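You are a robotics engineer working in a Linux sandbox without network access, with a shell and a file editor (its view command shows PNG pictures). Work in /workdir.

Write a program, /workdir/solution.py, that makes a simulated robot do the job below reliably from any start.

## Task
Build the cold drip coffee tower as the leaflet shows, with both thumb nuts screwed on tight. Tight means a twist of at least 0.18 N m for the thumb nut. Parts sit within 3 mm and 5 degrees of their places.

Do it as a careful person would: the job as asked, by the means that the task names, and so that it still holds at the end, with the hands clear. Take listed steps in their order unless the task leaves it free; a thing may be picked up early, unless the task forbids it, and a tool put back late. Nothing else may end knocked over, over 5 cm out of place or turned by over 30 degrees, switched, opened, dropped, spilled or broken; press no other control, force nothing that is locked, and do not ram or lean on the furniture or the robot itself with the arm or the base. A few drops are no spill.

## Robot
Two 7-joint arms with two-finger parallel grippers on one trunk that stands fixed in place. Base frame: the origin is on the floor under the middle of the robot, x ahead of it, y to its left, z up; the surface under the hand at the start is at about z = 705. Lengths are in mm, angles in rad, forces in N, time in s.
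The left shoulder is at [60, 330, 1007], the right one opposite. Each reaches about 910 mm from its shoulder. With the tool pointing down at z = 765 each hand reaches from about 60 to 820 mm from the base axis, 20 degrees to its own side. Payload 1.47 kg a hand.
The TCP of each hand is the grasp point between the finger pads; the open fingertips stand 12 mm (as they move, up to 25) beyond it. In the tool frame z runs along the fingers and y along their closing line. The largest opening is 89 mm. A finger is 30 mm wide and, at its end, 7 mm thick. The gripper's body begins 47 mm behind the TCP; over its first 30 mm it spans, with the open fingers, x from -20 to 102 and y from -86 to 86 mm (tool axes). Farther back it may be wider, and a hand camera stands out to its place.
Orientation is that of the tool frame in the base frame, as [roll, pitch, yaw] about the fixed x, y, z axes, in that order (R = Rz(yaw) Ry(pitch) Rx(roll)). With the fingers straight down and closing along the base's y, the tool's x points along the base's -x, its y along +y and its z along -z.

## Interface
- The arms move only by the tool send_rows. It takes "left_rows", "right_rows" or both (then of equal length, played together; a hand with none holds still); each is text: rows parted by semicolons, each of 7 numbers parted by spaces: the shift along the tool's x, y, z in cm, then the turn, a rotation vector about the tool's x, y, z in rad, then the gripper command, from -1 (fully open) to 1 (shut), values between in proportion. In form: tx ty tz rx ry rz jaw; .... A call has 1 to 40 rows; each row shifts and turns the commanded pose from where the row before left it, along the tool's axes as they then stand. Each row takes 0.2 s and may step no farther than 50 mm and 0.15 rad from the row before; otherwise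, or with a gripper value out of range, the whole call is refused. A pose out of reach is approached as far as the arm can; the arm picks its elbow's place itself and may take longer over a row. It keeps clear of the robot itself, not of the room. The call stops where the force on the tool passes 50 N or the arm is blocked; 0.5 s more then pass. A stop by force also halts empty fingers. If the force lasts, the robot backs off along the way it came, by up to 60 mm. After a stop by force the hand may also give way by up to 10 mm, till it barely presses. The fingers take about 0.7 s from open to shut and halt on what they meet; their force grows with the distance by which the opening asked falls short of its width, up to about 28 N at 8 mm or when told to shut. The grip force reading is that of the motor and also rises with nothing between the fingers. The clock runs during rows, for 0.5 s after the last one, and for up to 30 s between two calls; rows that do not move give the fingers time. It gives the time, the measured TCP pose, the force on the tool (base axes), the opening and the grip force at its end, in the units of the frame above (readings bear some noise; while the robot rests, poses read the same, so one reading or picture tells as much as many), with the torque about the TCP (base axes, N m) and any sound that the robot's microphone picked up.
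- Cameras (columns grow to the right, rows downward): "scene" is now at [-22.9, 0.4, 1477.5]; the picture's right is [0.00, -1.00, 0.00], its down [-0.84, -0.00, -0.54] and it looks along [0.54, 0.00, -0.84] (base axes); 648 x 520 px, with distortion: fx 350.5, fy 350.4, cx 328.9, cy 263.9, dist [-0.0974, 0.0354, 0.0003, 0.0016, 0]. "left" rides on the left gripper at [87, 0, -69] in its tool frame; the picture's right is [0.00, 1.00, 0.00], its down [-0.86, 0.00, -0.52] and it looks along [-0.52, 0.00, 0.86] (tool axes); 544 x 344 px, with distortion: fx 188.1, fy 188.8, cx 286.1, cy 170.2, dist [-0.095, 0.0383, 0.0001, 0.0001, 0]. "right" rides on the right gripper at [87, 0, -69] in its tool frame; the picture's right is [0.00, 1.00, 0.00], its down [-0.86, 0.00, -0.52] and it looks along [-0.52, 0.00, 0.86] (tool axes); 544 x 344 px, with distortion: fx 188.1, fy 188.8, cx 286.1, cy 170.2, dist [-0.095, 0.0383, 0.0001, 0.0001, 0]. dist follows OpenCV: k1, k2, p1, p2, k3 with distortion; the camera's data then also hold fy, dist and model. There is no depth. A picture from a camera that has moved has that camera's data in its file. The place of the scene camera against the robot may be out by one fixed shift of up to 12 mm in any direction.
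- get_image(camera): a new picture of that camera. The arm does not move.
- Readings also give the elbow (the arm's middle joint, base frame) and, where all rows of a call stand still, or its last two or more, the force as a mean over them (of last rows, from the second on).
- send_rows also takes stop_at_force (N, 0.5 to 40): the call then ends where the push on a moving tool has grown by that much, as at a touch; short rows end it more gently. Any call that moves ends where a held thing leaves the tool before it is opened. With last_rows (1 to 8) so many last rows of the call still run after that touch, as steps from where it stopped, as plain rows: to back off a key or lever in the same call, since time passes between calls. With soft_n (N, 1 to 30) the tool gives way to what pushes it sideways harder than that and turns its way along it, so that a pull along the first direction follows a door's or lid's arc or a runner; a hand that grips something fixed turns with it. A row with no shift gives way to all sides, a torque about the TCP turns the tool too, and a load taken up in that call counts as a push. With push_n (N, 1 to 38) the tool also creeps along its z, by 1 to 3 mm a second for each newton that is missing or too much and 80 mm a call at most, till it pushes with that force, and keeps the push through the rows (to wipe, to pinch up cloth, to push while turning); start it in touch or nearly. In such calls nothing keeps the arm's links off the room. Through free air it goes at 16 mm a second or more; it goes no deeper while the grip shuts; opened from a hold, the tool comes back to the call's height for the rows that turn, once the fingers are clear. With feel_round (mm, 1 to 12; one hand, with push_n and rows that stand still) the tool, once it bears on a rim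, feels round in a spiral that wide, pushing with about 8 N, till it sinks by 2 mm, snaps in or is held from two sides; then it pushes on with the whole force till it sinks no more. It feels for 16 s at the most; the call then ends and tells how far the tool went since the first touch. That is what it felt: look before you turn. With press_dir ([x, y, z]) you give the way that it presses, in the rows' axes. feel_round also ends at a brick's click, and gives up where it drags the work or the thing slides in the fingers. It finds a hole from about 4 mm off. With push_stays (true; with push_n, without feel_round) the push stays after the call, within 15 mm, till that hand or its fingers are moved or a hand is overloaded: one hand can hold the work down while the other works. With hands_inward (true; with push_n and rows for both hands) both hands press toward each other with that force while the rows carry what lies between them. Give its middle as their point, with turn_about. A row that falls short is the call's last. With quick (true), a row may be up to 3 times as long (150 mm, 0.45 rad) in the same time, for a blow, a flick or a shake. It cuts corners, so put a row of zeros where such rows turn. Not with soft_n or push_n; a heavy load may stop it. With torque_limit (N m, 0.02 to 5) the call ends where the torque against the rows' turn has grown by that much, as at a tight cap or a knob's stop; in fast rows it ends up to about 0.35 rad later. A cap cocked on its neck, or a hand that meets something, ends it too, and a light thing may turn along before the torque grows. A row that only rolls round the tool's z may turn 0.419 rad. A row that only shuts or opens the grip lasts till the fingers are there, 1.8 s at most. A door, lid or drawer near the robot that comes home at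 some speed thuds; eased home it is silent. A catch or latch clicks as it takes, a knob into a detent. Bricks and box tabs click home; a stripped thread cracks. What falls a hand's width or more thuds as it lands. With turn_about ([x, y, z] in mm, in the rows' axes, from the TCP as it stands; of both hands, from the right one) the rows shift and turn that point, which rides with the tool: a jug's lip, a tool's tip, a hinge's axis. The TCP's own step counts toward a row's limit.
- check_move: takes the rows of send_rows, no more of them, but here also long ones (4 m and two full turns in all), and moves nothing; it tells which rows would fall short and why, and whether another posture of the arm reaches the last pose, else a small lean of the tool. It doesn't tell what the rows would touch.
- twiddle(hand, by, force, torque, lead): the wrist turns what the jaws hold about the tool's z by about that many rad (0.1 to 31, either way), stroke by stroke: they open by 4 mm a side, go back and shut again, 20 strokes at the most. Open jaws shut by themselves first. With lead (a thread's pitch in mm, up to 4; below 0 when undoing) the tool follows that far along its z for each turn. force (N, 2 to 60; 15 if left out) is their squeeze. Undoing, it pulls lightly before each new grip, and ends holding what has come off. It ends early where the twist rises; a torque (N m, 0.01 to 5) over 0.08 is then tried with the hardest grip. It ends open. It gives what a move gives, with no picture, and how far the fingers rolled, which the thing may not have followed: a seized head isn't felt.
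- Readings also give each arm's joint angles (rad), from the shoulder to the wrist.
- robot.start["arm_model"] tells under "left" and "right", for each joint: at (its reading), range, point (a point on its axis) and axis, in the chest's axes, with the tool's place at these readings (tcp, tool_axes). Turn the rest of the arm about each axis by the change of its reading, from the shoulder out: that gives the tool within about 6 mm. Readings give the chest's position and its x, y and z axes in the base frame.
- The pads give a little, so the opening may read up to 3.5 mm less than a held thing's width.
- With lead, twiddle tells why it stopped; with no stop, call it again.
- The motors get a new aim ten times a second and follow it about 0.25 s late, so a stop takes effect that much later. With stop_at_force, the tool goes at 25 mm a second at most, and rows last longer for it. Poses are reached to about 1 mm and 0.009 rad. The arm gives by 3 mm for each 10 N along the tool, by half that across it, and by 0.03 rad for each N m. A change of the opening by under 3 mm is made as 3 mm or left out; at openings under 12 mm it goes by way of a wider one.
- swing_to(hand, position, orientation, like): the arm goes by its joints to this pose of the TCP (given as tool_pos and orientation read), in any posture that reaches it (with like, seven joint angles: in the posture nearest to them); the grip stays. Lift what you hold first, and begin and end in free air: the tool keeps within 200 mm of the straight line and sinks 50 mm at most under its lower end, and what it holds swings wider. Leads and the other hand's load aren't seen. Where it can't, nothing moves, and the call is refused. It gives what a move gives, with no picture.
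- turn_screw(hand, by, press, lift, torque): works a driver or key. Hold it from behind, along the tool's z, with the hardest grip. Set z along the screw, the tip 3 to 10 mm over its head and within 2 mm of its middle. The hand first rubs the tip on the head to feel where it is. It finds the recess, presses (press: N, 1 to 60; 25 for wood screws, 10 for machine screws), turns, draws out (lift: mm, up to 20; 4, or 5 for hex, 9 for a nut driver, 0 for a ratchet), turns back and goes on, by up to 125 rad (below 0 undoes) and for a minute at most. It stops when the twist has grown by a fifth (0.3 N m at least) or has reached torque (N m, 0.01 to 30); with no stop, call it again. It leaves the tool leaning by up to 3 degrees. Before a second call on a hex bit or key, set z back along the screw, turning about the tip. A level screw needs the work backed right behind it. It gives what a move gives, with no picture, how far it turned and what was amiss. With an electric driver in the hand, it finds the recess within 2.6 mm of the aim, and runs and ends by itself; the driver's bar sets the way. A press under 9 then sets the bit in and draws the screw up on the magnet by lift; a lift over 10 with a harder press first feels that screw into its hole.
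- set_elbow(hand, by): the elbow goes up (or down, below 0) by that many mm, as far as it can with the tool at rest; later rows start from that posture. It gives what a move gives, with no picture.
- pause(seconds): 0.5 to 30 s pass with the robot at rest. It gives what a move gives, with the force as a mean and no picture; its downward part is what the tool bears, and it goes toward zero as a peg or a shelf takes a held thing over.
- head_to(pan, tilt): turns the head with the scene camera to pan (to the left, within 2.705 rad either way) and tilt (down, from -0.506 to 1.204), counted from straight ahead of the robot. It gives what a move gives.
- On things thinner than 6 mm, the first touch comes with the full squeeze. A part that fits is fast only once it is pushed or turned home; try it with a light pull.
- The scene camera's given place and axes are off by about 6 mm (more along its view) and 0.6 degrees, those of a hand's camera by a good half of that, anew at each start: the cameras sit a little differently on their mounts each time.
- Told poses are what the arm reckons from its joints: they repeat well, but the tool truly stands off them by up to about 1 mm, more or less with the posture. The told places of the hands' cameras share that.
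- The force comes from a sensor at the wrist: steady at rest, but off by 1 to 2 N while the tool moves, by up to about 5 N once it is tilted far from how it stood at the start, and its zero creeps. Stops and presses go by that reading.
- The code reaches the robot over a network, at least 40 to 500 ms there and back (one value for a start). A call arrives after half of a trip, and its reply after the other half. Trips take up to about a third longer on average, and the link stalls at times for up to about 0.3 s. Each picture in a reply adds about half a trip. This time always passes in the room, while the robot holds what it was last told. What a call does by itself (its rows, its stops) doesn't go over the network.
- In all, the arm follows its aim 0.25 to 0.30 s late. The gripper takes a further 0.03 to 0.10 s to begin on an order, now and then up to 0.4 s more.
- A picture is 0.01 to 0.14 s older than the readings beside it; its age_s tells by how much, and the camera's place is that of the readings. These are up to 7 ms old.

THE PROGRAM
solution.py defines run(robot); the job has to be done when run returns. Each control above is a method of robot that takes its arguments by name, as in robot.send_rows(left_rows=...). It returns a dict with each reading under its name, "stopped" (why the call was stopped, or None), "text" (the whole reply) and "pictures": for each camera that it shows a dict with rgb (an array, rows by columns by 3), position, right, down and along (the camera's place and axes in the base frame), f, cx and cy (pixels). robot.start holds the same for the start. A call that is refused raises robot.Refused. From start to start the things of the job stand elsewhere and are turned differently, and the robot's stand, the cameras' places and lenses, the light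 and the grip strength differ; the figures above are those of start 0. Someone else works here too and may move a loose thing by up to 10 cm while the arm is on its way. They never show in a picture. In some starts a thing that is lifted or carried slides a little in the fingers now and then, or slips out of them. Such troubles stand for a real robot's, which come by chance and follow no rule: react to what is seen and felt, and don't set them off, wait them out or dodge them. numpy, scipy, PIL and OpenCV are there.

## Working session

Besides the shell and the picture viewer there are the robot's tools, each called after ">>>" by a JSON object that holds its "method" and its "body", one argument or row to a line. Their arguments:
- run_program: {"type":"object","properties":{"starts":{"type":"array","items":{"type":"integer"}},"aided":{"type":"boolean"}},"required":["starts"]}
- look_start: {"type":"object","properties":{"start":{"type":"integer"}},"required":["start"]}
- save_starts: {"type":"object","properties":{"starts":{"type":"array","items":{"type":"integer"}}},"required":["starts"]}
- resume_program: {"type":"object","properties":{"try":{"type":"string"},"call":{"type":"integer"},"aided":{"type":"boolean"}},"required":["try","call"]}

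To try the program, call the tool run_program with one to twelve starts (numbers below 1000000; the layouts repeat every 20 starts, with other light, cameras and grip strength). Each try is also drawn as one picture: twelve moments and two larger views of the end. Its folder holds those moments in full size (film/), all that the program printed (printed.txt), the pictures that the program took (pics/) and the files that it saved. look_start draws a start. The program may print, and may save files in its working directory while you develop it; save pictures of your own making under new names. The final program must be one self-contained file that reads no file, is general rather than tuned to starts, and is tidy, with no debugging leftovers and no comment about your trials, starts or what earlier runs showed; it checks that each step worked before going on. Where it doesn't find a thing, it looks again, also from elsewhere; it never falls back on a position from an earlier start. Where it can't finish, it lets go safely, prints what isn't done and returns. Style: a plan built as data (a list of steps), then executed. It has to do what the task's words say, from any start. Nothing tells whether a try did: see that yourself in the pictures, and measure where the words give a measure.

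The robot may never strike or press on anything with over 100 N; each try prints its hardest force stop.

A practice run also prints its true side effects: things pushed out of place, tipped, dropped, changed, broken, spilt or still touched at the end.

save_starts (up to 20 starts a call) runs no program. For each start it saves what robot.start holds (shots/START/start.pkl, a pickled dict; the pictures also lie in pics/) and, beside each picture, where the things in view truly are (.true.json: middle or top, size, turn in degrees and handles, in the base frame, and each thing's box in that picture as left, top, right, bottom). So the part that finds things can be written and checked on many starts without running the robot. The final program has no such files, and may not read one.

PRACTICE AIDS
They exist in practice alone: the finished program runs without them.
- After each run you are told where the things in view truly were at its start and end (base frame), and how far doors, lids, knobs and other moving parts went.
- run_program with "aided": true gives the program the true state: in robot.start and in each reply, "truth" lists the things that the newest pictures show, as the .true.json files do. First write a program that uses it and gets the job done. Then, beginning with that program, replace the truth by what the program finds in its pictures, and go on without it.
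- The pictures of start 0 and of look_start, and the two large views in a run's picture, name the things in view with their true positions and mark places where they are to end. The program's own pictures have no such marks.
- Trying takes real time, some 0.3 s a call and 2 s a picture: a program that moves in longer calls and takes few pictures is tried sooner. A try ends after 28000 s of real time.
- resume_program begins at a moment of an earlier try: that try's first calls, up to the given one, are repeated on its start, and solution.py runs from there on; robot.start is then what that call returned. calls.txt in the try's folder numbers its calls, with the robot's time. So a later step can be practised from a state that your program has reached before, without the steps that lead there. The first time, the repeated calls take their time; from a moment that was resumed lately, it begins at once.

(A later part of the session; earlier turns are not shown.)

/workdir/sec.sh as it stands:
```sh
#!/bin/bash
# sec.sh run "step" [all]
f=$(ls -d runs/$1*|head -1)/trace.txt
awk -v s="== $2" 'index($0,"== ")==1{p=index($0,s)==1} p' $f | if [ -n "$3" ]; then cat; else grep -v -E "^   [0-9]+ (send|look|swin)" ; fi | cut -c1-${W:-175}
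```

```bash
cd /workdir; for r in runs/033*; do echo $r $(awk '/^== sieve/{p=1} p&&/placed/{print; exit}' $r/trace.txt | cut -c1-170); done; W=190 ./sec.sh 033_start134 "flask shelf" | grep -v -E "stays|track" | head -70
```

```text
runs/033_start120 placed [463.1 -42.1 839.3] y-29.8 t[-0. -0.] off [-1. -1. -0.1] [0.14] true [0.9 1.1 0.7] 0
runs/033_start121 placed [459. 28.1 839.6] y-16.0 t[-0. 0.] off [-0.9 0.3 -0. ] [0.16] true [ 1. -0.1 0.4] 0
runs/033_start124 placed [ 495.3 -156.3 839.1] y-29.5 t[-0. 0.] off [-0.7 0.4 -0. ] [0.13] true [0.7 0.3 0.9] 0
runs/033_start125 placed [ 427.2 -157.8 838.6] y-32.5 t[-0. -0.] off [ 0.1 -1. -0.1] [0.18] true [-0.2 -0.2 1.4] 0
runs/033_start126 placed [447.7 -96.9 839.1] y-21.0 t[-0. 0.] off [ 0.2 -0.2 -0.1] [0.15] true [ 0.3 -0.1 0.9] 0
runs/033_start128 placed [425.2 -79.8 838.8] y-28.0 t[-0. 0.] off [-0.1 0.3 -0. ] [0.19] true [ 0.8 -0.2 1.2] 0
runs/033_start134 placed [ 503.5 -100.5 839.2] y-29.9 t[-0. 0.] off [-0.4 1.4 -0. ] [0.12] true [1.5 0.5 0.8] 0
== flask shelf at call 325
  pick flask shelf right grip 0 [ 500.3 -345.1  716.2] y-82.7 t[-1.1 -0.1] tilt 1
  held d [0. 0. 0.] [0. 0. 0.] is [ 503.5 -102.5 1016.8] y89.8 t[-0.1  1.7] 0.74 0.75  true [-0.5  2.3  0.2] 2
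  seat d [-0.  -0.1 -0.1] [ 504.  -102.2  950.3] y89.7 t[0. 0.] ['[ 503.5 -171.9  865.6] y-0.3 t[0.1 0. ]', '[504.2 -32.7 864.9] y91.1 t[0.1 0.1]']
  held d [0. 0. 0.] [0. 0. 0.] is [ 504.  -102.2  992.7] y89.7 t[0.  2.1] 0.79 0.8  true [-1.   2.   0.3] 2
  seat d [ 0.  -0.  -0.1] [ 504.  -102.2  950.2] y89.7 t[0. 0.] ['[ 503.5 -171.9  865.6] y-0.3 t[0.1 0. ]', '[504.1 -32.9 864.8] y90.7 t[0.2 0.2]']
  held d [0. 0. 0.] [0. 0. 0.] is [ 503.9 -101.8  982.8] y89.7 t[0.  2.1] 0.81 0.82  true [-0.9  1.6  0.2] 2
  seat d [0. 0. 0.] [ 504.  -102.2  950.2] y89.6 t[0. 0.] ['[ 503.5 -171.9  865.6] y-0.3 t[0.1 0. ]', '[504.  -32.8 864.9] y90.2 t[0.3 0.2]']
  lined up, off [ 0.1 -0.5  0.3]
  lowered to 14.7 for -5.0 STOP
  held d [0. 0. 0.] [0. 0. 0.] is [ 504.  -103.   965.4] y89.7 t[0.  2.1] 0.8 0.8  true [ 0.   1.8 -0.4] 2
  held d [0. 0. 0.] [0. 0. 0.] is [ 504.  -103.1  968. ] y89.7 t[0.  2.1] 0.79 0.79  true [0.  1.8 0. ] 2
  lined up, off [ 0.   0.  -0.4]
  lowered to 14.8 for -5.0 STOP
  held d [0. 0. 0.] [0. 0. 0.] is [ 503.5 -102.8  965.1] y89.7 t[0.  2.1] 0.79 0.8  true [-0.5  1.6 -0.1] 2
  held d [0. 0. 0.] [0. 0. 0.] is [ 503.3 -103.   967.9] y89.7 t[0.  2.1] 0.8 0.8  true [-0.3  1.7  0.1] 2
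  lined up, off [ 0.5 -0.1  0.5]
  lowered to 15.1 for -5.0 STOP
  held d [0. 0. 0.] [0. 0. 0.] is [ 504.  -104.2  965.4] y89.7 t[0.  2.1] 0.81 0.82  true [-1.   2.  -0.4] 2
  held d [0. 0. 0.] [0. 0. 0.] is [ 504.  -104.1  968.3] y89.7 t[0.  2.1] 0.78 0.79  true [-1.   1.9 -0.3] 2
  lined up, off [ 0.1 -0.  -0.5]
  lowered to 9.6 for -5.0 STOP
  held d [0. 0. 0.] [0. 0. 0.] is [ 503.9 -103.3  959.7] y89.7 t[-0.1  2.3] 0.75 0.76  true [-0.9  2.1  0.3] 2
  held d [0. 0. 0.] [0. 0. 0.] is [ 503.7 -103.3  961.5] y89.7 t[-0.2  2.2] 0.75 0.77  true [-0.7  2.   0.5] 2
  lined up, off [-0.2 -0.   0.1]
  lowered to 9.1 for -5.0 STOP
  held d [0. 0. 0.] [0. 0. 0.] is [ 502.9 -103.3  959.3] y89.8 t[-0.   2.4] 0.74 0.77  true [-0.9  2.   0.7] 3
  held d [0. 0. 0.] [0. 0. 0.] is [ 502.8 -103.3  962.1] y89.8 t[-0.1  2.2] 0.74 0.76  true [-0.8  2.1  0.9] 2
  lined up, off [0.  0.  0.1]
  lowered to 8.2 for -5.0 STOP
  held d [0.1 0.3 0.7] [-0.6  0.   0.2] is [ 504.4 -103.9  959.7] y89.9 t[-0.2  3. ] 0.66 0.75 SLID true [-0.4  1.6  0.3] 3
  held d [0. 0. 0.] [0. 0. 0.] is [ 504.2 -104.1  963.5] y89.9 t[0.1 1.6] 0.78 0.78  true [-0.3  1.9 -0.5] 1
  lined up, off [-0.4  0.3  0.2]
  lowered to 10.4 for -5.0 STOP
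  held d [0. 0. 0.] [0. 0. 0.] is [ 503.  -102.   960.5] y89.9 t[0.1 1.8] 0.77 0.78  true [0.  1.8 0.5] 2
  held d [0. 0. 0.] [0. 0. 0.] is [ 502.7 -102.2  963.2] y89.9 t[0.1 1.6] 0.77 0.77  true [-0.8  2.  -0.2] 1
  lined up, off [ 0.1 -0.3  0.7]
  lowered to 14.1 for -5.0 STOP
  held d [0. 0. 0.] [0. 0. 0.] is [ 505.3 -102.9  964.8] y89.9 t[0.1 1.6] 0.77 0.77  true [-0.3  1.8  0.3] 1
  held d [0. 0. 0.] [0. 0. 0.] is [ 505.4 -103.2  967.5] y89.9 t[0.1 1.6] 0.77 0.78  true [-0.4  2.  -0.5] 1
  lined up, off [-0.1 -0.   0.8]
  lowered to 13.8 for -5.0 STOP
  held d [0. 0. 0.] [0. 0. 0.] is [ 503.4 -103.4  964.5] y89.9 t[0.1 1.4] 0.77 0.77  true [-0.4  1.2  0.5] 1
  held d [0. 0. 0.] [0. 0. 0.] is [ 503.2 -103.7  967.6] y89.9 t[0.1 1.6] 0.76 0.76  true [-0.2  1.5  0.4] 1
  lined up, off [ 0.3 -0.5 -0.4]
  lowered to 9.5 for -5.0 STOP
  held d [0. 0. 0.] [0. 0. 0.] is [ 503.  -103.4  959.6] y89.9 t[-0.   1.9] 0.72 0.79  true [-1.   2.2  0.4] 2
  held d [0. 0. 0.] [0. 0. 0.] is [ 503.  -103.4  963.1] y89.9 t[-0.   1.8] 0.74 0.8  true [-1.   2.2 -0.1] 2
  lined up, off [ 0.1  0.5 -1. ]
  lowered to 8.6 for -5.0 STOP
  held d [0. 0. 0.] [0. 0. 0.] is [ 502.  -103.5  959.4] y90.0 t[-0.1  2.2] 0.72 0.77  true [-0.   2.3  0.6] 3
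  held d [0. 0. 0.] [0. 0. 0.] is [ 502.4 -103.1  961.7] y90.1 t[-0.1  1.8] 0.71 0.77  true [-0.4  2.   0.3] 2
  lined up, off [ 0.2 -0.   0.3]
  lowered to 9.0 for -5.0 STOP
  held d [ 0.1 -0.2  0.8] [-1.  -0.   0.1] is [ 503.  -104.2  960.1] y90.1 t[0.  2.9] 0.64 0.8 SLID true [-0.   1.9 -0.1] 3
  held d [0. 0. 0.] [0. 0. 0.] is [ 503.2 -104.3  963. ] y90.1 t[0.2 1.4] 0.8 0.8  true [-1.2  2.1 -0. ] 1
  lined up, off [ 0.6  0.4 -0.5]
  lowered to 13.6 for -5.0 STOP
  held d [0. 0. 0.] [0. 0. 0.] is [ 503.7 -101.9  964.1] y90.1 t[0.2 1.4] 0.79 0.8  true [-0.7  1.8 -0.1] 1
  held d [0. 0. 0.] [0. 0. 0.] is [ 503.7 -102.   967.1] y90.1 t[0.2 1.5] 0.8 0.81  true [-0.7  1.8 -0.1] 1
  lined up, off [-0.2  0.3  0.1]
  lowered to 2.2 for -5.0 STOP
  held d [0. 0. 0.] [0. 0. 0.] is [ 503.7 -102.7  952.3] y90.1 t[0.2 1.4] 0.77 0.77  true [-0.7  1.5 -0.3] 1
  placed [ 503.2 -103.6  950.7] y90.1 t[-0.   0.3] off [-0.9 -1.4  0.5] [0.4] true [-0.2  2.6  0.3] 0
```

```bash
cd /workdir; W=200 ./sec.sh 033_start124 "first thumb nut" all | tail -42 | cut -c1-200
```

```text
   464 send r [ 498.3 -225.7  996.1] F[-0.8 -0.2  0.6] T[  30. -110.    0.] gap 34.1 j6 1.2 el 1303   
   465 send r [ 498.3 -225.8  996.1] F[-0.8 -0.1  0.5] T[  20. -120.    0.] gap 34.1 j6 1.2 el 1303   
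   466 send r [ 498.5 -226.   995.3] F[-0.8  0.1  1. ] T[ -10. -100.   10.] gap 26.0 j6 1.2 el 1303   
   467 send r [ 498.4 -226.1  995.3] F[-1.  -0.3  0.5] T[-80. -10.  20.] gap 26.0 j6 1.2 el 1303 {'torque_limit': 0.08}  
   468 send r [ 498.4 -226.2  995.3] F[-0.7 -0.1  0.3] T[ 10. -90.   0.] gap 34.1 j6 1.2 el 1303   
   469 send r [ 498.1 -226.   995.4] F[-0.7 -0.2  0.5] T[  30. -100.    0.] gap 34.1 j6 1.2 el 1303   
   470 send r [ 499.  -226.2  995.4] F[-0.7  0.   0.5] T[ -10. -100.    0.] gap 34.1 j6 1.2 el 1303   
   471 send r [ 499.  -226.2  995.5] F[-0.9 -0.2  0.7] T[  30. -100.   10.] gap 25.7 j6 1.2 el 1303   
   472 send r [ 498.  -226.2  995. ] F[-1.2 -0.3  0.8] T[-70. -10.  10.] gap 25.7 j6 1.2 el 1303 {'torque_limit': 0.08}  
   473 send r [ 498.9 -226.4  995. ] F[-0.7 -0.2  0.6] T[ 20. -90.   0.] gap 34.1 j6 1.2 el 1303   
   474 send r [ 498.4 -226.3  995.1] F[-0.6  0.   0.5] T[  0. -80.   0.] gap 34.1 j6 1.2 el 1303   
   475 send r [ 498.8 -225.2  995. ] F[-0.6 -0.2  0.6] T[ 20. -80.   0.] gap 34.1 j6 1.2 el 1303   
   476 send r [ 498.7 -225.2  995. ] F[-0.6 -0.1  0.4] T[ 10. -80.  10.] gap 26.0 j6 1.2 el 1303   
   477 send r [ 498.3 -225.2  994.6] F[-1.  -0.9  0.6] T[-20. -30.  20.] gap 26.0 j6 1.2 el 1303 {'torque_limit': 0.08}  
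   478 send r [ 498.1 -225.2  994.6] F[-0.9 -0.3  0.5] T[  40. -130.    0.] gap 34.4 j6 1.2 el 1303   
   479 send r [ 498.5 -225.9  994.6] F[-0.4 -0.3  0.5] T[ 40. -50.  10.] gap 34.4 j6 1.2 el 1303   
   480 send r [ 498.4 -225.4  994.5] F[-0.6 -0.2  0.7] T[ 30. -80.   0.] gap 34.4 j6 1.2 el 1303   
   481 send r [ 498.5 -225.1  994.3] F[-0.6 -0.3  0.8] T[ 40. -80.   0.] gap 25.7 j6 1.2 el 1303   
   482 send r [ 498.3 -225.9  994.3] F[-0.6 -1.   0.4] T[ 40. -60.  20.] gap 25.7 j6 1.2 el 1303 {'torque_limit': 0.08}  
   483 send r [ 498.2 -225.9  994.3] F[-0.5 -0.1  0.5] T[ 10. -70.   0.] gap 34.1 j6 1.2 el 1303   
   484 send r [ 498.2 -224.8  993.7] F[-0.7  0.   0.5] T[-10. -90.   0.] gap 34.1 j6 1.2 el 1303   
   485 send r [ 498.5 -226.8  994.1] F[-0.6 -0.1  0.6] T[  0. -90.  10.] gap 34.1 j6 1.2 el 1303   
   486 send r [ 498.4 -226.7  994. ] F[-1.   0.   0.6] T[  20. -110.   10.] gap 25.7 j6 1.2 el 1303   
   487 send r [ 498.4 -226.8  994.4] F[-0.8 -0.7  1. ] T[ 50. -90. -50.] gap 26.0 j6 1.2 el 1303 {'torque_limit': 0.08} stopped in row 3 (right hand): the torque grew by the amount asked; the com 
   488 send r [ 498.5 -226.7  994.4] F[-0.7 -0.1  0.4] T[   0. -100.   10.] gap 34.1 j6 1.2 el 1303   
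   489 send r [ 498.4 -227.   994.4] F[-0.7  0.   0.5] T[   0. -100.    0.] gap 34.1 j6 1.2 el 1303   
   490 send r [ 498.5 -225.8  992.1] F[-0.9  0.1  0.4] T[ -20. -120.   10.] gap 34.1 j6 1.2 el 1303   
   491 send r [ 498.4 -226.   992. ] F[-0.7 -0.6  0.4] T[-30. -90.   0.] gap 26.0 j6 1.2 el 1303   
   492 send r [ 498.2 -225.1  992.6] F[-0.7 -0.5  0.4] T[-110.  -90.    0.] gap 25.7 j6 1.2 el 1303   
   493 send r [ 498.1 -225.4  992.6] F[-0.6 -0.1  0.6] T[ -50. -110.   10.] gap 25.7 j6 1.2 el 1303   
   494 send r [ 498.7 -225.4  992.4] F[-1.1 -0.9  5.3] T[-30. -60.  20.] gap 25.7 j6 1.2 el 1303 {'push_n': 5}  
   495 send r [ 498.8 -225.   992. ] F[-0.9  0.   1.1] T[-100.  -30.   10.] gap 25.7 j6 1.2 el 1303 {'push_n': 5, 'torque_limit': 0.1} stopped in row 13 (right hand): the torque grew by the amount ask
   496 send r [ 498.8 -225.1  992. ] F[-0.6  0.   0.5] T[  0. -80.  10.] gap 34.1 j6 1.2 el 1303   
   497 send r [ 498.8 -225.1  992. ] F[-0.6  0.   0.5] T[-10. -80.   0.] gap 34.1 j6 1.2 el 1303   
   498 send r [ 499.  -226.4  993. ] F[-0.5 -0.1  0.6] T[ 10. -70.   0.] gap 34.1 j6 1.2 el 1303   
   499 send r [ 498.9 -226.2  992.9] F[-0.8  0.1  0.7] T[ -10. -100.    0.] gap 25.7 j6 1.2 el 1303   
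   500 send r [ 498.2 -226.3  993.1] F[-0.5 -0.2  0.9] T[ -70. -110.   10.] gap 26.0 j6 1.2 el 1303 {'torque_limit': 0.25} stopped in row 11 (right hand): the torque grew by the amount asked; the co 
   501 send r [ 498.2 -226.4  993.4] F[-0.8 -0.1  0.3] T[   0. -120.    0.] gap 36.0 j6 1.2 el 1303   
   502 send r [ 498.2 -226.4 1038.3] F[-0.4 -0.1  0.4] T[ 10. -60.   0.] gap 36.0 j6 1.3 el 1304   
   503 send r [ 498.2 -226.3 1038.3] F[-0.6 -0.2  0.5] T[ 20. -80.   0.] gap 88.7 j6 1.3 el 1304   
   504 look
  placed [ 497.  -226.3  962.5] y-10.3 t[0. 0.] off [-1.2 -0.1  0.4] [0.57] true [0.  1.3 0.5] 0
```

```bash
cd /workdir; W=200 ./sec.sh 033_start134 "flask shelf" all | grep -B1 -E "lowered" | grep -v "^--" | cut -c1-150 | sed -e 's/j6.*el [0-9]*//' -e "s/{'stop_at_force': 3.0}//" -e 's/stopped in.*//' | paste - - ; for r in 124 125 126; do echo; W=200 ./sec.sh 033_start$r "flask shelf" all | grep -B1 -E "lowered" | grep -v "^--" | cut -c1-150 | sed -e 's/j6.*el [0-9]*//' -e "s/{'stop_at_force': 3.0}//" -e 's/stopped in.*//' | paste - -; done; W=200 ./sec.sh 033_start124 "second thumb nut" all | grep -E "torque_limit|held|lowered|placed" | tail -9 | cut -c1-210
```

```text
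   349 send r [503.8 -47.9 989.4] F[-0.4  0.5  1.3] T[-40. -40.   0.] gap 32.0   	  lowered to 14.7 for -5.0 STOP
   354 send r [503.1 -47.8 989.3] F[-0.2  0.1  1.3] T[ 10. -20.   0.] gap 32.0   	  lowered to 14.8 for -5.0 STOP
   359 send r [503.9 -49.2 989.5] F[-0.1  0.6  1.1] T[-10. -10.   0.] gap 32.0   	  lowered to 15.1 for -5.0 STOP
   364 send r [503.6 -48.2 983.8] F[0.  0.6 0.5] T[-90. -10.   0.] gap 32.0   	  lowered to 9.6 for -5.0 STOP
   369 send r [503.  -47.9 983.5] F[0.3 0.4 0.9] T[-90.   0.   0.] gap 32.0   	  lowered to 9.1 for -5.0 STOP
   374 send r [503.6 -49.  982.5] F[-0.4  0.5  1.5] T[-120.  -50.  -10.] gap 32.0   	  lowered to 8.2 for -5.0 STOP
   381 send r [502.6 -47.6 984.7] F[0.4 0.5 2. ] T[-220.   20.   10.] gap 32.0   	  lowered to 10.4 for -5.0 STOP
   386 send r [505.  -48.7 989.1] F[-0.2  0.3  1. ] T[-20. -10.  10.] gap 32.0   	  lowered to 14.1 for -5.0 STOP
   392 send r [502.8 -48.9 989. ] F[-0.3  0.8  1.4] T[-40. -50.   0.] gap 32.0   	  lowered to 13.8 for -5.0 STOP
   397 send r [502.8 -49.2 983.8] F[0.3 0.7 0.7] T[-130.   30.   10.] gap 32.0   	  lowered to 9.5 for -5.0 STOP
   402 send r [501.6 -48.7 982.9] F[0.1 0.3 1.8] T[-180.  -30.   20.] gap 32.0   	  lowered to 8.6 for -5.0 STOP
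   407 send r [502.4 -49.4 983.2] F[0.2 0.8 0.8] T[-90.  20.   0.] gap 32.0   	  lowered to 9.0 for -5.0 STOP
   413 send r [503.4 -47.9 988.8] F[-0.4 -0.2  1.2] T[ 50. -50.   0.] gap 32.0   	  lowered to 13.6 for -5.0 STOP
   418 send r [503.3 -48.5 977. ] F[-0.1  0.3  1.2] T[ 10. -20.   0.] gap 32.0   	  lowered to 2.2 for -5.0 STOP

   366 send r [ 493.7 -102.6  989.6] F[-0.8 -0.3  0.5] T[ 80. -80.  10.] gap 31.9   	  lowered to 14.8 for -5.0 STOP
   372 send r [ 492.8 -103.   989.6] F[-0.5  0.   0.9] T[ 80. -80.   0.] gap 31.9   	  lowered to 14.4 for -5.0 STOP
   377 send r [ 493.9 -103.7  989.8] F[-0.4  0.2  0.8] T[ 50. -30.  10.] gap 31.9   	  lowered to 14.8 for -5.0 STOP
   382 send r [ 494. -102.  978.] F[-0.4  0.   0.6] T[ 70. -40.  10.] gap 31.9   	  lowered to 3.4 for -5.0 STOP

   356 send r [ 428.6 -101.2  989.2] F[-1.1  0.1  0.8] T[  30. -170.  -10.] gap 31.8   	  lowered to 14.4 for -5.0 STOP
   361 send r [ 427.8 -101.8  989.3] F[-0.5  0.6  0.7] T[   0. -120.  -20.] gap 31.8   	  lowered to 14.3 for -5.0 STOP
   368 send r [ 428.3 -102.1  983.1] F[-1.1  0.1  0.7] T[ -70. -160.  -30.] gap 31.8   	  lowered to 8.6 for -5.0 STOP
   373 send r [ 427.9 -102.   977.9] F[-0.7  0.2  0.8] T[  40. -160.  -20.] gap 31.8   	  lowered to 3.0 for -5.0 STOP

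   348 send r [452.6 -40.5 993.9] F[-0.5  0.1  0.1] T[-90. -70. -10.] gap 31.9   	  lowered to 19.0 for -5.0 STOP
   353 send r [451.6 -40.  983.4] F[-0.2  0.3 -0.7] T[-30. -30. -10.] gap 31.9   	  lowered to 8.5 for -5.0 STOP
   360 send r [451.1 -39.4 978.8] F[0.1 0.4 0.5] T[-30. -60. -20.] gap 31.9   	  lowered to 4.2 for -5.0 STOP
   587 send r [494.9 -86.7 994.3] F[-1.   0.2  0. ] T[-20.  20.  30.] gap 25.7 j6 1.2 el 1295 {'torque_limit': 0.08}  
   592 send r [494.7 -86.7 994. ] F[-0.9  0.  -0.1] T[-20. -40.  10.] gap 26.0 j6 1.2 el 1295 {'torque_limit': 0.08}  
   597 send r [495.5 -86.6 993.1] F[-0.9  0.3  0. ] T[ 10. -40.  40.] gap 25.7 j6 1.2 el 1295 {'torque_limit': 0.08}  
   602 send r [495.  -86.7 993.5] F[-1.2  0.1  0. ] T[ 50. -20. -40.] gap 25.7 j6 1.2 el 1295 {'torque_limit': 0.08} stopped in row 2 (right hand): the torque grew by the amount asked; the com 
   610 send r [495.8 -87.3 992.4] F[-0.9  0.   0. ] T[-20. -30. -60.] gap 26.0 j6 1.2 el 1295 {'push_n': 5, 'torque_limit': 0.1} stopped in row 16 (right hand): the torque grew by the amount asked; th
   615 send r [495.4 -85.9 992.8] F[-0.6  0.3 -0.1] T[   0. -100.  120.] gap 25.7 j6 1.2 el 1294 {'torque_limit': 0.25}  
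   620 send r [495.2 -86.5 992.5] F[-0.5  0.5  0.1] T[-40. -90. 110.] gap 25.7 j6 1.2 el 1295 {'torque_limit': 0.25}  
   625 send r [495.3 -86.7 992.4] F[-0.8  0.4 -0.2] T[-20. -40. -20.] gap 25.7 j6 1.2 el 1295 {'torque_limit': 0.22} stopped in row 6 (right hand): the torque grew by the amount asked; the com 
  placed [494.2 -87.2 962.1] y12.0 t[0. 0.] off [-0.6  0.   0.3] [0.6] true None
```

>>> {"method": "run_program", "body": {
  "starts": [136,137,138,139,122,123,135],
  "aided": true
}}

```text
start 136: the program ran to its end; ended at 1257 s after 706 calls; force stops 0; side effects: none; picture: runs/034_start136/film.png
truly, at the start (base frame, mm): tower base middle [452.0, -77.0, 717.0], turned -87.0 degrees; long post middle [512.0, -280.0, 792.0], turned -84.0 degrees; short post middle [526.0, -419.0, 762.0], turned -84.0 degrees; long post middle [519.0, -349.0, 792.0], turned -84.0 degrees; short post middle [534.0, -489.0, 762.0], turned -84.0 degrees; drip jug middle [535.0, 95.0, 749.0], turned -91.0 degrees; jug funnel middle [352.0, 106.0, 719.0], turned -91.0 degrees; cup shelf middle [256.0, -244.0, 717.0], turned 98.0 degrees; grounds cup middle [541.0, 197.0, 741.0], turned -91.0 degrees; sieve disc middle [445.0, 249.0, 734.0], turned -91.0 degrees; cup lid middle [354.0, 201.0, 719.0], turned -91.0 degrees; flask shelf middle [439.0, -353.0, 723.0], turned -84.0 degrees; water flask middle [539.0, 299.0, 761.0], turned -91.0 degrees; valve needle middle [445.0, 150.0, 775.0], turned -91.0 degrees; flask lid middle [356.0, 296.0, 719.0], turned -91.0 degrees; thumb nut middle [369.0, -501.0, 718.0], turned -84.0 degrees
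truly, at the end (base frame, mm): tower base middle [452.0, -77.0, 717.0], turned -87.0 degrees; long post middle [449.0, -7.0, 797.0], turned 2.0 degrees; short post middle [456.0, -147.0, 919.0], turned 91.0 degrees; long post middle [456.0, -147.0, 797.0], turned 2.0 degrees; short post middle [449.0, -7.0, 919.0], turned 0.0 degrees; drip jug middle [453.0, -77.0, 763.0], turned -106.0 degrees; jug funnel middle [454.0, -77.0, 806.0], turned -103.0 degrees; cup shelf middle [452.0, -77.0, 860.0], turned 93.0 degrees; grounds cup middle [452.0, -76.0, 868.0], turned -165.0 degrees; cup lid middle [452.0, -76.0, 903.0], turned -103.0 degrees; flask shelf middle [452.0, -77.0, 957.0], turned 93.0 degrees; water flask middle [452.0, -78.0, 993.0], turned -119.0 degrees; valve needle middle [452.0, -78.0, 1011.0], turned -103.0 degrees; flask lid middle [453.0, -78.0, 1048.0], turned -163.0 degrees; thumb nut middle [456.0, -147.0, 972.0], turned -68.0 degrees; thumb nut middle [449.0, -7.0, 972.0], turned -56.0 degrees
second long post -1.2 x2, cup shelf 0.0 x2, grounds cup 3.0, flask shelf 2.4 x3 slid, <first thumb nut: the first thumb nut was not where it had been>, 0.25/17, 0.25/17, END, <The tower is built.>

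start 137: the program ran to its end; ended at 1299 s after 707 calls; force stops 0; side effects: none; picture: runs/034_start137/film.png
truly, at the start (base frame, mm): tower base middle [553.0, 48.0, 717.0], turned -88.0 degrees; long post middle [644.0, -140.0, 792.0], turned -96.0 degrees; short post middle [630.0, -280.0, 762.0], turned -96.0 degrees; long post middle [637.0, -210.0, 792.0], turned -96.0 degrees; short post middle [622.0, -349.0, 762.0], turned -96.0 degrees; drip jug middle [624.0, 250.0, 749.0], turned -86.0 degrees; jug funnel middle [441.0, 244.0, 719.0], turned -86.0 degrees; cup shelf middle [409.0, -127.0, 720.0], turned -103.0 degrees; grounds cup middle [621.0, 352.0, 741.0], turned -86.0 degrees; sieve disc middle [520.0, 395.0, 734.0], turned -86.0 degrees; cup lid middle [434.0, 339.0, 719.0], turned -86.0 degrees; flask shelf middle [558.0, -197.0, 723.0], turned -96.0 degrees; water flask middle [609.0, 454.0, 761.0], turned -86.0 degrees; valve needle middle [530.0, 297.0, 775.0], turned -86.0 degrees; flask lid middle [427.0, 434.0, 719.0], turned -86.0 degrees; thumb nut middle [459.0, -328.0, 718.0], turned -96.0 degrees
truly, at the end (base frame, mm): tower base middle [553.0, 48.0, 717.0], turned -88.0 degrees; long post middle [551.0, 118.0, 797.0], turned 1.0 degrees; short post middle [555.0, -21.0, 919.0], turned -89.0 degrees; long post middle [555.0, -21.0, 797.0], turned -89.0 degrees; short post middle [552.0, 118.0, 919.0], turned 1.0 degrees; drip jug middle [554.0, 48.0, 763.0], turned -100.0 degrees; jug funnel middle [553.0, 48.0, 806.0], turned -105.0 degrees; cup shelf middle [553.0, 48.0, 860.0], turned -89.0 degrees; grounds cup middle [553.0, 48.0, 868.0], turned -160.0 degrees; cup lid middle [552.0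, 48.0, 903.0], turned -100.0 degrees; flask shelf middle [554.0, 48.0, 957.0], turned -89.0 degrees; water flask middle [554.0, 47.0, 993.0], turned -114.0 degrees; valve needle middle [555.0, 47.0, 1011.0], turned -102.0 degrees; flask lid middle [555.0, 47.0, 1048.0], turned -114.0 degrees; thumb nut middle [555.0, -21.0, 972.0], turned -83.0 degrees; thumb nut middle [552.0, 118.0, 972.0], turned 8.0 degrees
<jug funnel: the jug funnel was not where it had been>, second long post -1.4 x3, flask shelf 1.8, 0.25/17, 0.25/18, END, <The tower is built.>

start 138: the program ran to its end; ended at 1280 s after 761 calls; force stops 0; side effects: none; picture: runs/034_start138/film.png
truly, at the start (base frame, mm): tower base middle [442.0, 15.0, 717.0], turned -87.0 degrees; long post middle [553.0, -193.0, 792.0], turned -96.0 degrees; short post middle [539.0, -332.0, 762.0], turned -96.0 degrees; long post middle [546.0, -263.0, 792.0], turned -96.0 degrees; short post middle [532.0, -402.0, 762.0], turned -96.0 degrees; drip jug middle [524.0, 199.0, 749.0], turned -86.0 degrees; jug funnel middle [341.0, 193.0, 719.0], turned -86.0 degrees; cup shelf middle [309.0, -240.0, 721.0], turned 117.0 degrees; grounds cup middle [521.0, 301.0, 741.0], turned -86.0 degrees; sieve disc middle [421.0, 344.0, 734.0], turned -86.0 degrees; cup lid middle [334.0, 288.0, 719.0], turned -86.0 degrees; flask shelf middle [467.0, -250.0, 723.0], turned -96.0 degrees; water flask middle [510.0, 402.0, 761.0], turned -86.0 degrees; valve needle middle [430.0, 245.0, 775.0], turned -86.0 degrees; flask lid middle [328.0, 382.0, 719.0], turned -86.0 degrees; thumb nut middle [368.0, -380.0, 718.0], turned -96.0 degrees
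truly, at the end (base frame, mm): tower base middle [442.0, 15.0, 717.0], turned -87.0 degrees; long post middle [446.0, -55.0, 797.0], turned -87.0 degrees; short post middle [445.0, -55.0, 919.0], turned -88.0 degrees; long post middle [439.0, 84.0, 797.0], turned 2.0 degrees; short post middle [440.0, 84.0, 919.0], turned 1.0 degrees; drip jug middle [443.0, 14.0, 763.0], turned -98.0 degrees; jug funnel middle [443.0, 14.0, 806.0], turned -98.0 degrees; cup shelf middle [442.0, 15.0, 860.0], turned 92.0 degrees; grounds cup middle [442.0, 16.0, 868.0], turned -174.0 degrees; cup lid middle [442.0, 16.0, 903.0], turned -175.0 degrees; flask shelf middle [442.0, 14.0, 957.0], turned -88.0 degrees; water flask middle [443.0, 13.0, 993.0], turned -113.0 degrees; valve needle middle [443.0, 13.0, 1011.0], turned -116.0 degrees; flask lid middle [444.0, 13.0, 1048.0], turned -53.0 degrees; thumb nut middle [445.0, -55.0, 972.0], turned -84.0 degrees; thumb nut middle [440.0, 84.0, 972.0], turned -69.0 degrees
<jug funnel: the fingers did not close on the jug funnel>, second long post -1.0 x2, cup lid 1.6, second short post 0.9 x18 slid slid slid slid, flask shelf 1.6, 0.25/17, first thumb nut 7.8 slid, 0.25/17, second thumb nut 7.6 slid, END, <The tower is built.>

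start 139: the program ran to its end; ended at 1310 s after 733 calls; force stops 0; side effects: none; picture: runs/034_start139/film.png
truly, at the start (base frame, mm): tower base middle [484.0, 5.0, 717.0], turned -100.0 degrees; long post middle [603.0, -179.0, 792.0], turned -86.0 degrees; short post middle [612.0, -319.0, 762.0], turned -86.0 degrees; long post middle [607.0, -249.0, 792.0], turned -86.0 degrees; short post middle [616.0, -389.0, 762.0], turned -86.0 degrees; drip jug middle [572.0, 197.0, 749.0], turned -91.0 degrees; jug funnel middle [389.0, 207.0, 719.0], turned -91.0 degrees; cup shelf middle [444.0, -255.0, 723.0], turned -86.0 degrees; grounds cup middle [577.0, 299.0, 741.0], turned -91.0 degrees; sieve disc middle [481.0, 350.0, 734.0], turned -91.0 degrees; cup lid middle [390.0, 302.0, 719.0], turned -91.0 degrees; flask shelf middle [527.0, -249.0, 723.0], turned -86.0 degrees; water flask middle [575.0, 401.0, 761.0], turned -91.0 degrees; valve needle middle [482.0, 251.0, 775.0], turned -91.0 degrees; flask lid middle [392.0, 397.0, 719.0], turned -91.0 degrees; thumb nut middle [451.0, -395.0, 718.0], turned -86.0 degrees
truly, at the end (base frame, mm): tower base middle [484.0, 5.0, 717.0], turned -100.0 degrees; long post middle [472.0, -63.0, 797.0], turned -100.0 degrees; short post middle [495.0, 74.0, 919.0], turned -10.0 degrees; long post middle [495.0, 74.0, 797.0], turned -10.0 degrees; short post middle [472.0, -63.0, 919.0], turned 79.0 degrees; drip jug middle [484.0, 5.0, 763.0], turned -100.0 degrees; jug funnel middle [483.0, 5.0, 806.0], turned -118.0 degrees; cup shelf middle [483.0, 6.0, 860.0], turned -100.0 degrees; grounds cup middle [484.0, 6.0, 868.0], turned -175.0 degrees; cup lid middle [484.0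, 6.0, 903.0], turned -115.0 degrees; flask shelf middle [484.0, 6.0, 957.0], turned 80.0 degrees; water flask middle [483.0, 6.0, 993.0], turned -114.0 degrees; valve needle middle [484.0, 6.0, 1011.0], turned -101.0 degrees; flask lid middle [484.0, 6.0, 1048.0], turned -115.0 degrees; thumb nut middle [472.0, -63.0, 972.0], turned -69.0 degrees; thumb nut middle [495.0, 74.0, 972.0], turned -67.0 degrees
<jug funnel: the jug funnel was not where it had been>, first long post -1.8 x2, second long post -1.8 x2, cup shelf 1.0 slid, flask shelf 1.6, <first thumb nut: the first thumb nut slipped out of the fingers>, 0.25/17, 0.25/17, valve needle -2.6 x6, END, <The tower is built.>

start 122: the program ran to its end; ended at 1120 s after 665 calls; force stops 0; side effects: none; picture: runs/034_start122/film.png
truly, at the start (base frame, mm): tower base middle [503.0, 16.0, 717.0], turned -102.0 degrees; long post middle [536.0, -180.0, 792.0], turned -81.0 degrees; short post middle [558.0, -319.0, 762.0], turned -81.0 degrees; long post middle [547.0, -249.0, 792.0], turned -81.0 degrees; short post middle [569.0, -388.0, 762.0], turned -81.0 degrees; drip jug middle [623.0, 200.0, 749.0], turned -88.0 degrees; jug funnel middle [440.0, 199.0, 719.0], turned -88.0 degrees; cup shelf middle [322.0, -146.0, 721.0], turned 79.0 degrees; grounds cup middle [623.0, 302.0, 741.0], turned -88.0 degrees; sieve disc middle [524.0, 348.0, 734.0], turned -88.0 degrees; cup lid middle [436.0, 294.0, 719.0], turned -88.0 degrees; flask shelf middle [467.0, -257.0, 723.0], turned -81.0 degrees; water flask middle [614.0, 403.0, 761.0], turned -88.0 degrees; valve needle middle [530.0, 249.0, 775.0], turned -88.0 degrees; flask lid middle [432.0, 389.0, 719.0], turned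 -88.0 degrees; thumb nut middle [405.0, -409.0, 718.0], turned -81.0 degrees
truly, at the end (base frame, mm): tower base middle [503.0, 16.0, 717.0], turned -102.0 degrees; long post middle [518.0, 84.0, 797.0], turned -12.0 degrees; short post middle [518.0, 84.0, 919.0], turned -11.0 degrees; long post middle [488.0, -52.0, 797.0], turned 78.0 degrees; short post middle [488.0, -52.0, 919.0], turned 77.0 degrees; drip jug middle [502.0, 15.0, 763.0], turned -99.0 degrees; jug funnel middle [502.0, 16.0, 806.0], turned -100.0 degrees; cup shelf middle [503.0, 16.0, 860.0], turned 77.0 degrees; grounds cup middle [503.0, 16.0, 868.0], turned -176.0 degrees; cup lid middle [503.0, 15.0, 903.0], turned -116.0 degrees; flask shelf middle [503.0, 15.0, 957.0], turned 77.0 degrees; water flask middle [503.0, 16.0, 993.0], turned -115.0 degrees; valve needle middle [503.0, 15.0, 1011.0], turned -122.0 degrees; flask lid middle [504.0, 16.0, 1048.0], turned -116.0 degrees; thumb nut middle [488.0, -52.0, 972.0], turned -50.0 degrees; thumb nut middle [518.0, 84.0, 972.0], turned -51.0 degrees
second long post -1.1 x2, flask shelf 1.6, 0.25/17, 0.25/17, flask lid 0.9 slid, END, <The tower is built.>

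start 123: the program ran to its end; ended at 1188 s after 614 calls; force stops 0; side effects: cd nut1 on the floor; picture: runs/034_start123/film.png
truly, at the start (base frame, mm): tower base middle [491.0, -140.0, 717.0], turned -80.0 degrees; long post middle [600.0, -337.0, 792.0], turned -86.0 degrees; short post middle [609.0, -477.0, 762.0], turned -86.0 degrees; long post middle [605.0, -407.0, 792.0], turned -86.0 degrees; short post middle [614.0, -546.0, 762.0], turned -86.0 degrees; drip jug middle [562.0, 53.0, 749.0], turned -85.0 degrees; jug funnel middle [379.0, 45.0, 719.0], turned -85.0 degrees; cup shelf middle [352.0, -393.0, 718.0], turned -87.0 degrees; grounds cup middle [558.0, 155.0, 741.0], turned -85.0 degrees; sieve disc middle [457.0, 197.0, 734.0], turned -85.0 degrees; cup lid middle [372.0, 140.0, 719.0], turned -85.0 degrees; flask shelf middle [525.0, -407.0, 723.0], turned -86.0 degrees; water flask middle [546.0, 256.0, 761.0], turned -85.0 degrees; valve needle middle [468.0, 98.0, 775.0], turned -85.0 degrees; flask lid middle [364.0, 234.0, 719.0], turned -85.0 degrees; thumb nut middle [449.0, -552.0, 718.0], turned -86.0 degrees
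truly, at the end (base frame, mm): 
<cup shelf: the cup shelf was not where it had been>, cup lid 1.9, first short post -1.0 x2, <flask shelf: the flask shelf slipped out of the fingers>, flask shelf 2.0 x4 slid, 0.25/18, <second thumb nut: the second thumb nut slipped out of the fingers>, <second thumb nut: the second thumb nut slipped out of the fingers>, <Stopped: the second thumb nut is not to be found. Not in place: second thumb nut, water flask, valve needle, f>

start 135: the program ran to its end; ended at 1393 s after 753 calls; force stops 0; side effects: none; picture: runs/034_start135/film.png
truly, at the start (base frame, mm): tower base middle [573.0, 15.0, 717.0], turned -102.0 degrees; long post middle [655.0, -178.0, 792.0], turned -83.0 degrees; short post middle [672.0, -317.0, 762.0], turned -83.0 degrees; long post middle [664.0, -248.0, 792.0], turned -83.0 degrees; short post middle [680.0, -387.0, 762.0], turned -83.0 degrees; drip jug middle [632.0, 196.0, 749.0], turned -93.0 degrees; jug funnel middle [449.0, 212.0, 719.0], turned -93.0 degrees; cup shelf middle [453.0, -270.0, 723.0], turned -48.0 degrees; grounds cup middle [641.0, 297.0, 741.0], turned -93.0 degrees; sieve disc middle [547.0, 352.0, 734.0], turned -93.0 degrees; cup lid middle [454.0, 307.0, 719.0], turned -93.0 degrees; flask shelf middle [584.0, -252.0, 723.0], turned -83.0 degrees; water flask middle [643.0, 399.0, 761.0], turned -93.0 degrees; valve needle middle [544.0, 253.0, 775.0], turned -93.0 degrees; flask lid middle [459.0, 402.0, 719.0], turned -93.0 degrees; thumb nut middle [515.0, -401.0, 718.0], turned -83.0 degrees
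truly, at the end (base frame, mm): tower base middle [573.0, 15.0, 717.0], turned -102.0 degrees; long post middle [558.0, -53.0, 797.0], turned -102.0 degrees; short post middle [588.0, 83.0, 919.0], turned -11.0 degrees; long post middle [588.0, 83.0, 797.0], turned -12.0 degrees; short post middle [558.0, -53.0, 919.0], turned 78.0 degrees; drip jug middle [573.0, 14.0, 763.0], turned -91.0 degrees; jug funnel middle [573.0, 14.0, 806.0], turned -90.0 degrees; cup shelf middle [573.0, 15.0, 860.0], turned 78.0 degrees; grounds cup middle [574.0, 15.0, 868.0], turned -150.0 degrees; cup lid middle [574.0, 16.0, 903.0], turned -105.0 degrees; flask shelf middle [572.0, 15.0, 957.0], turned -102.0 degrees; water flask middle [572.0, 15.0, 993.0], turned -105.0 degrees; valve needle middle [572.0, 15.0, 1011.0], turned -111.0 degrees; flask lid middle [573.0, 15.0, 1048.0], turned -105.0 degrees; thumb nut middle [558.0, -53.0, 972.0], turned -43.0 degrees; thumb nut middle [588.0, 83.0, 972.0], turned -158.0 degrees
flask shelf 1.3 x11 slid slid slid, 0.25/17, 0.25/18, END, <The tower is built.>
```

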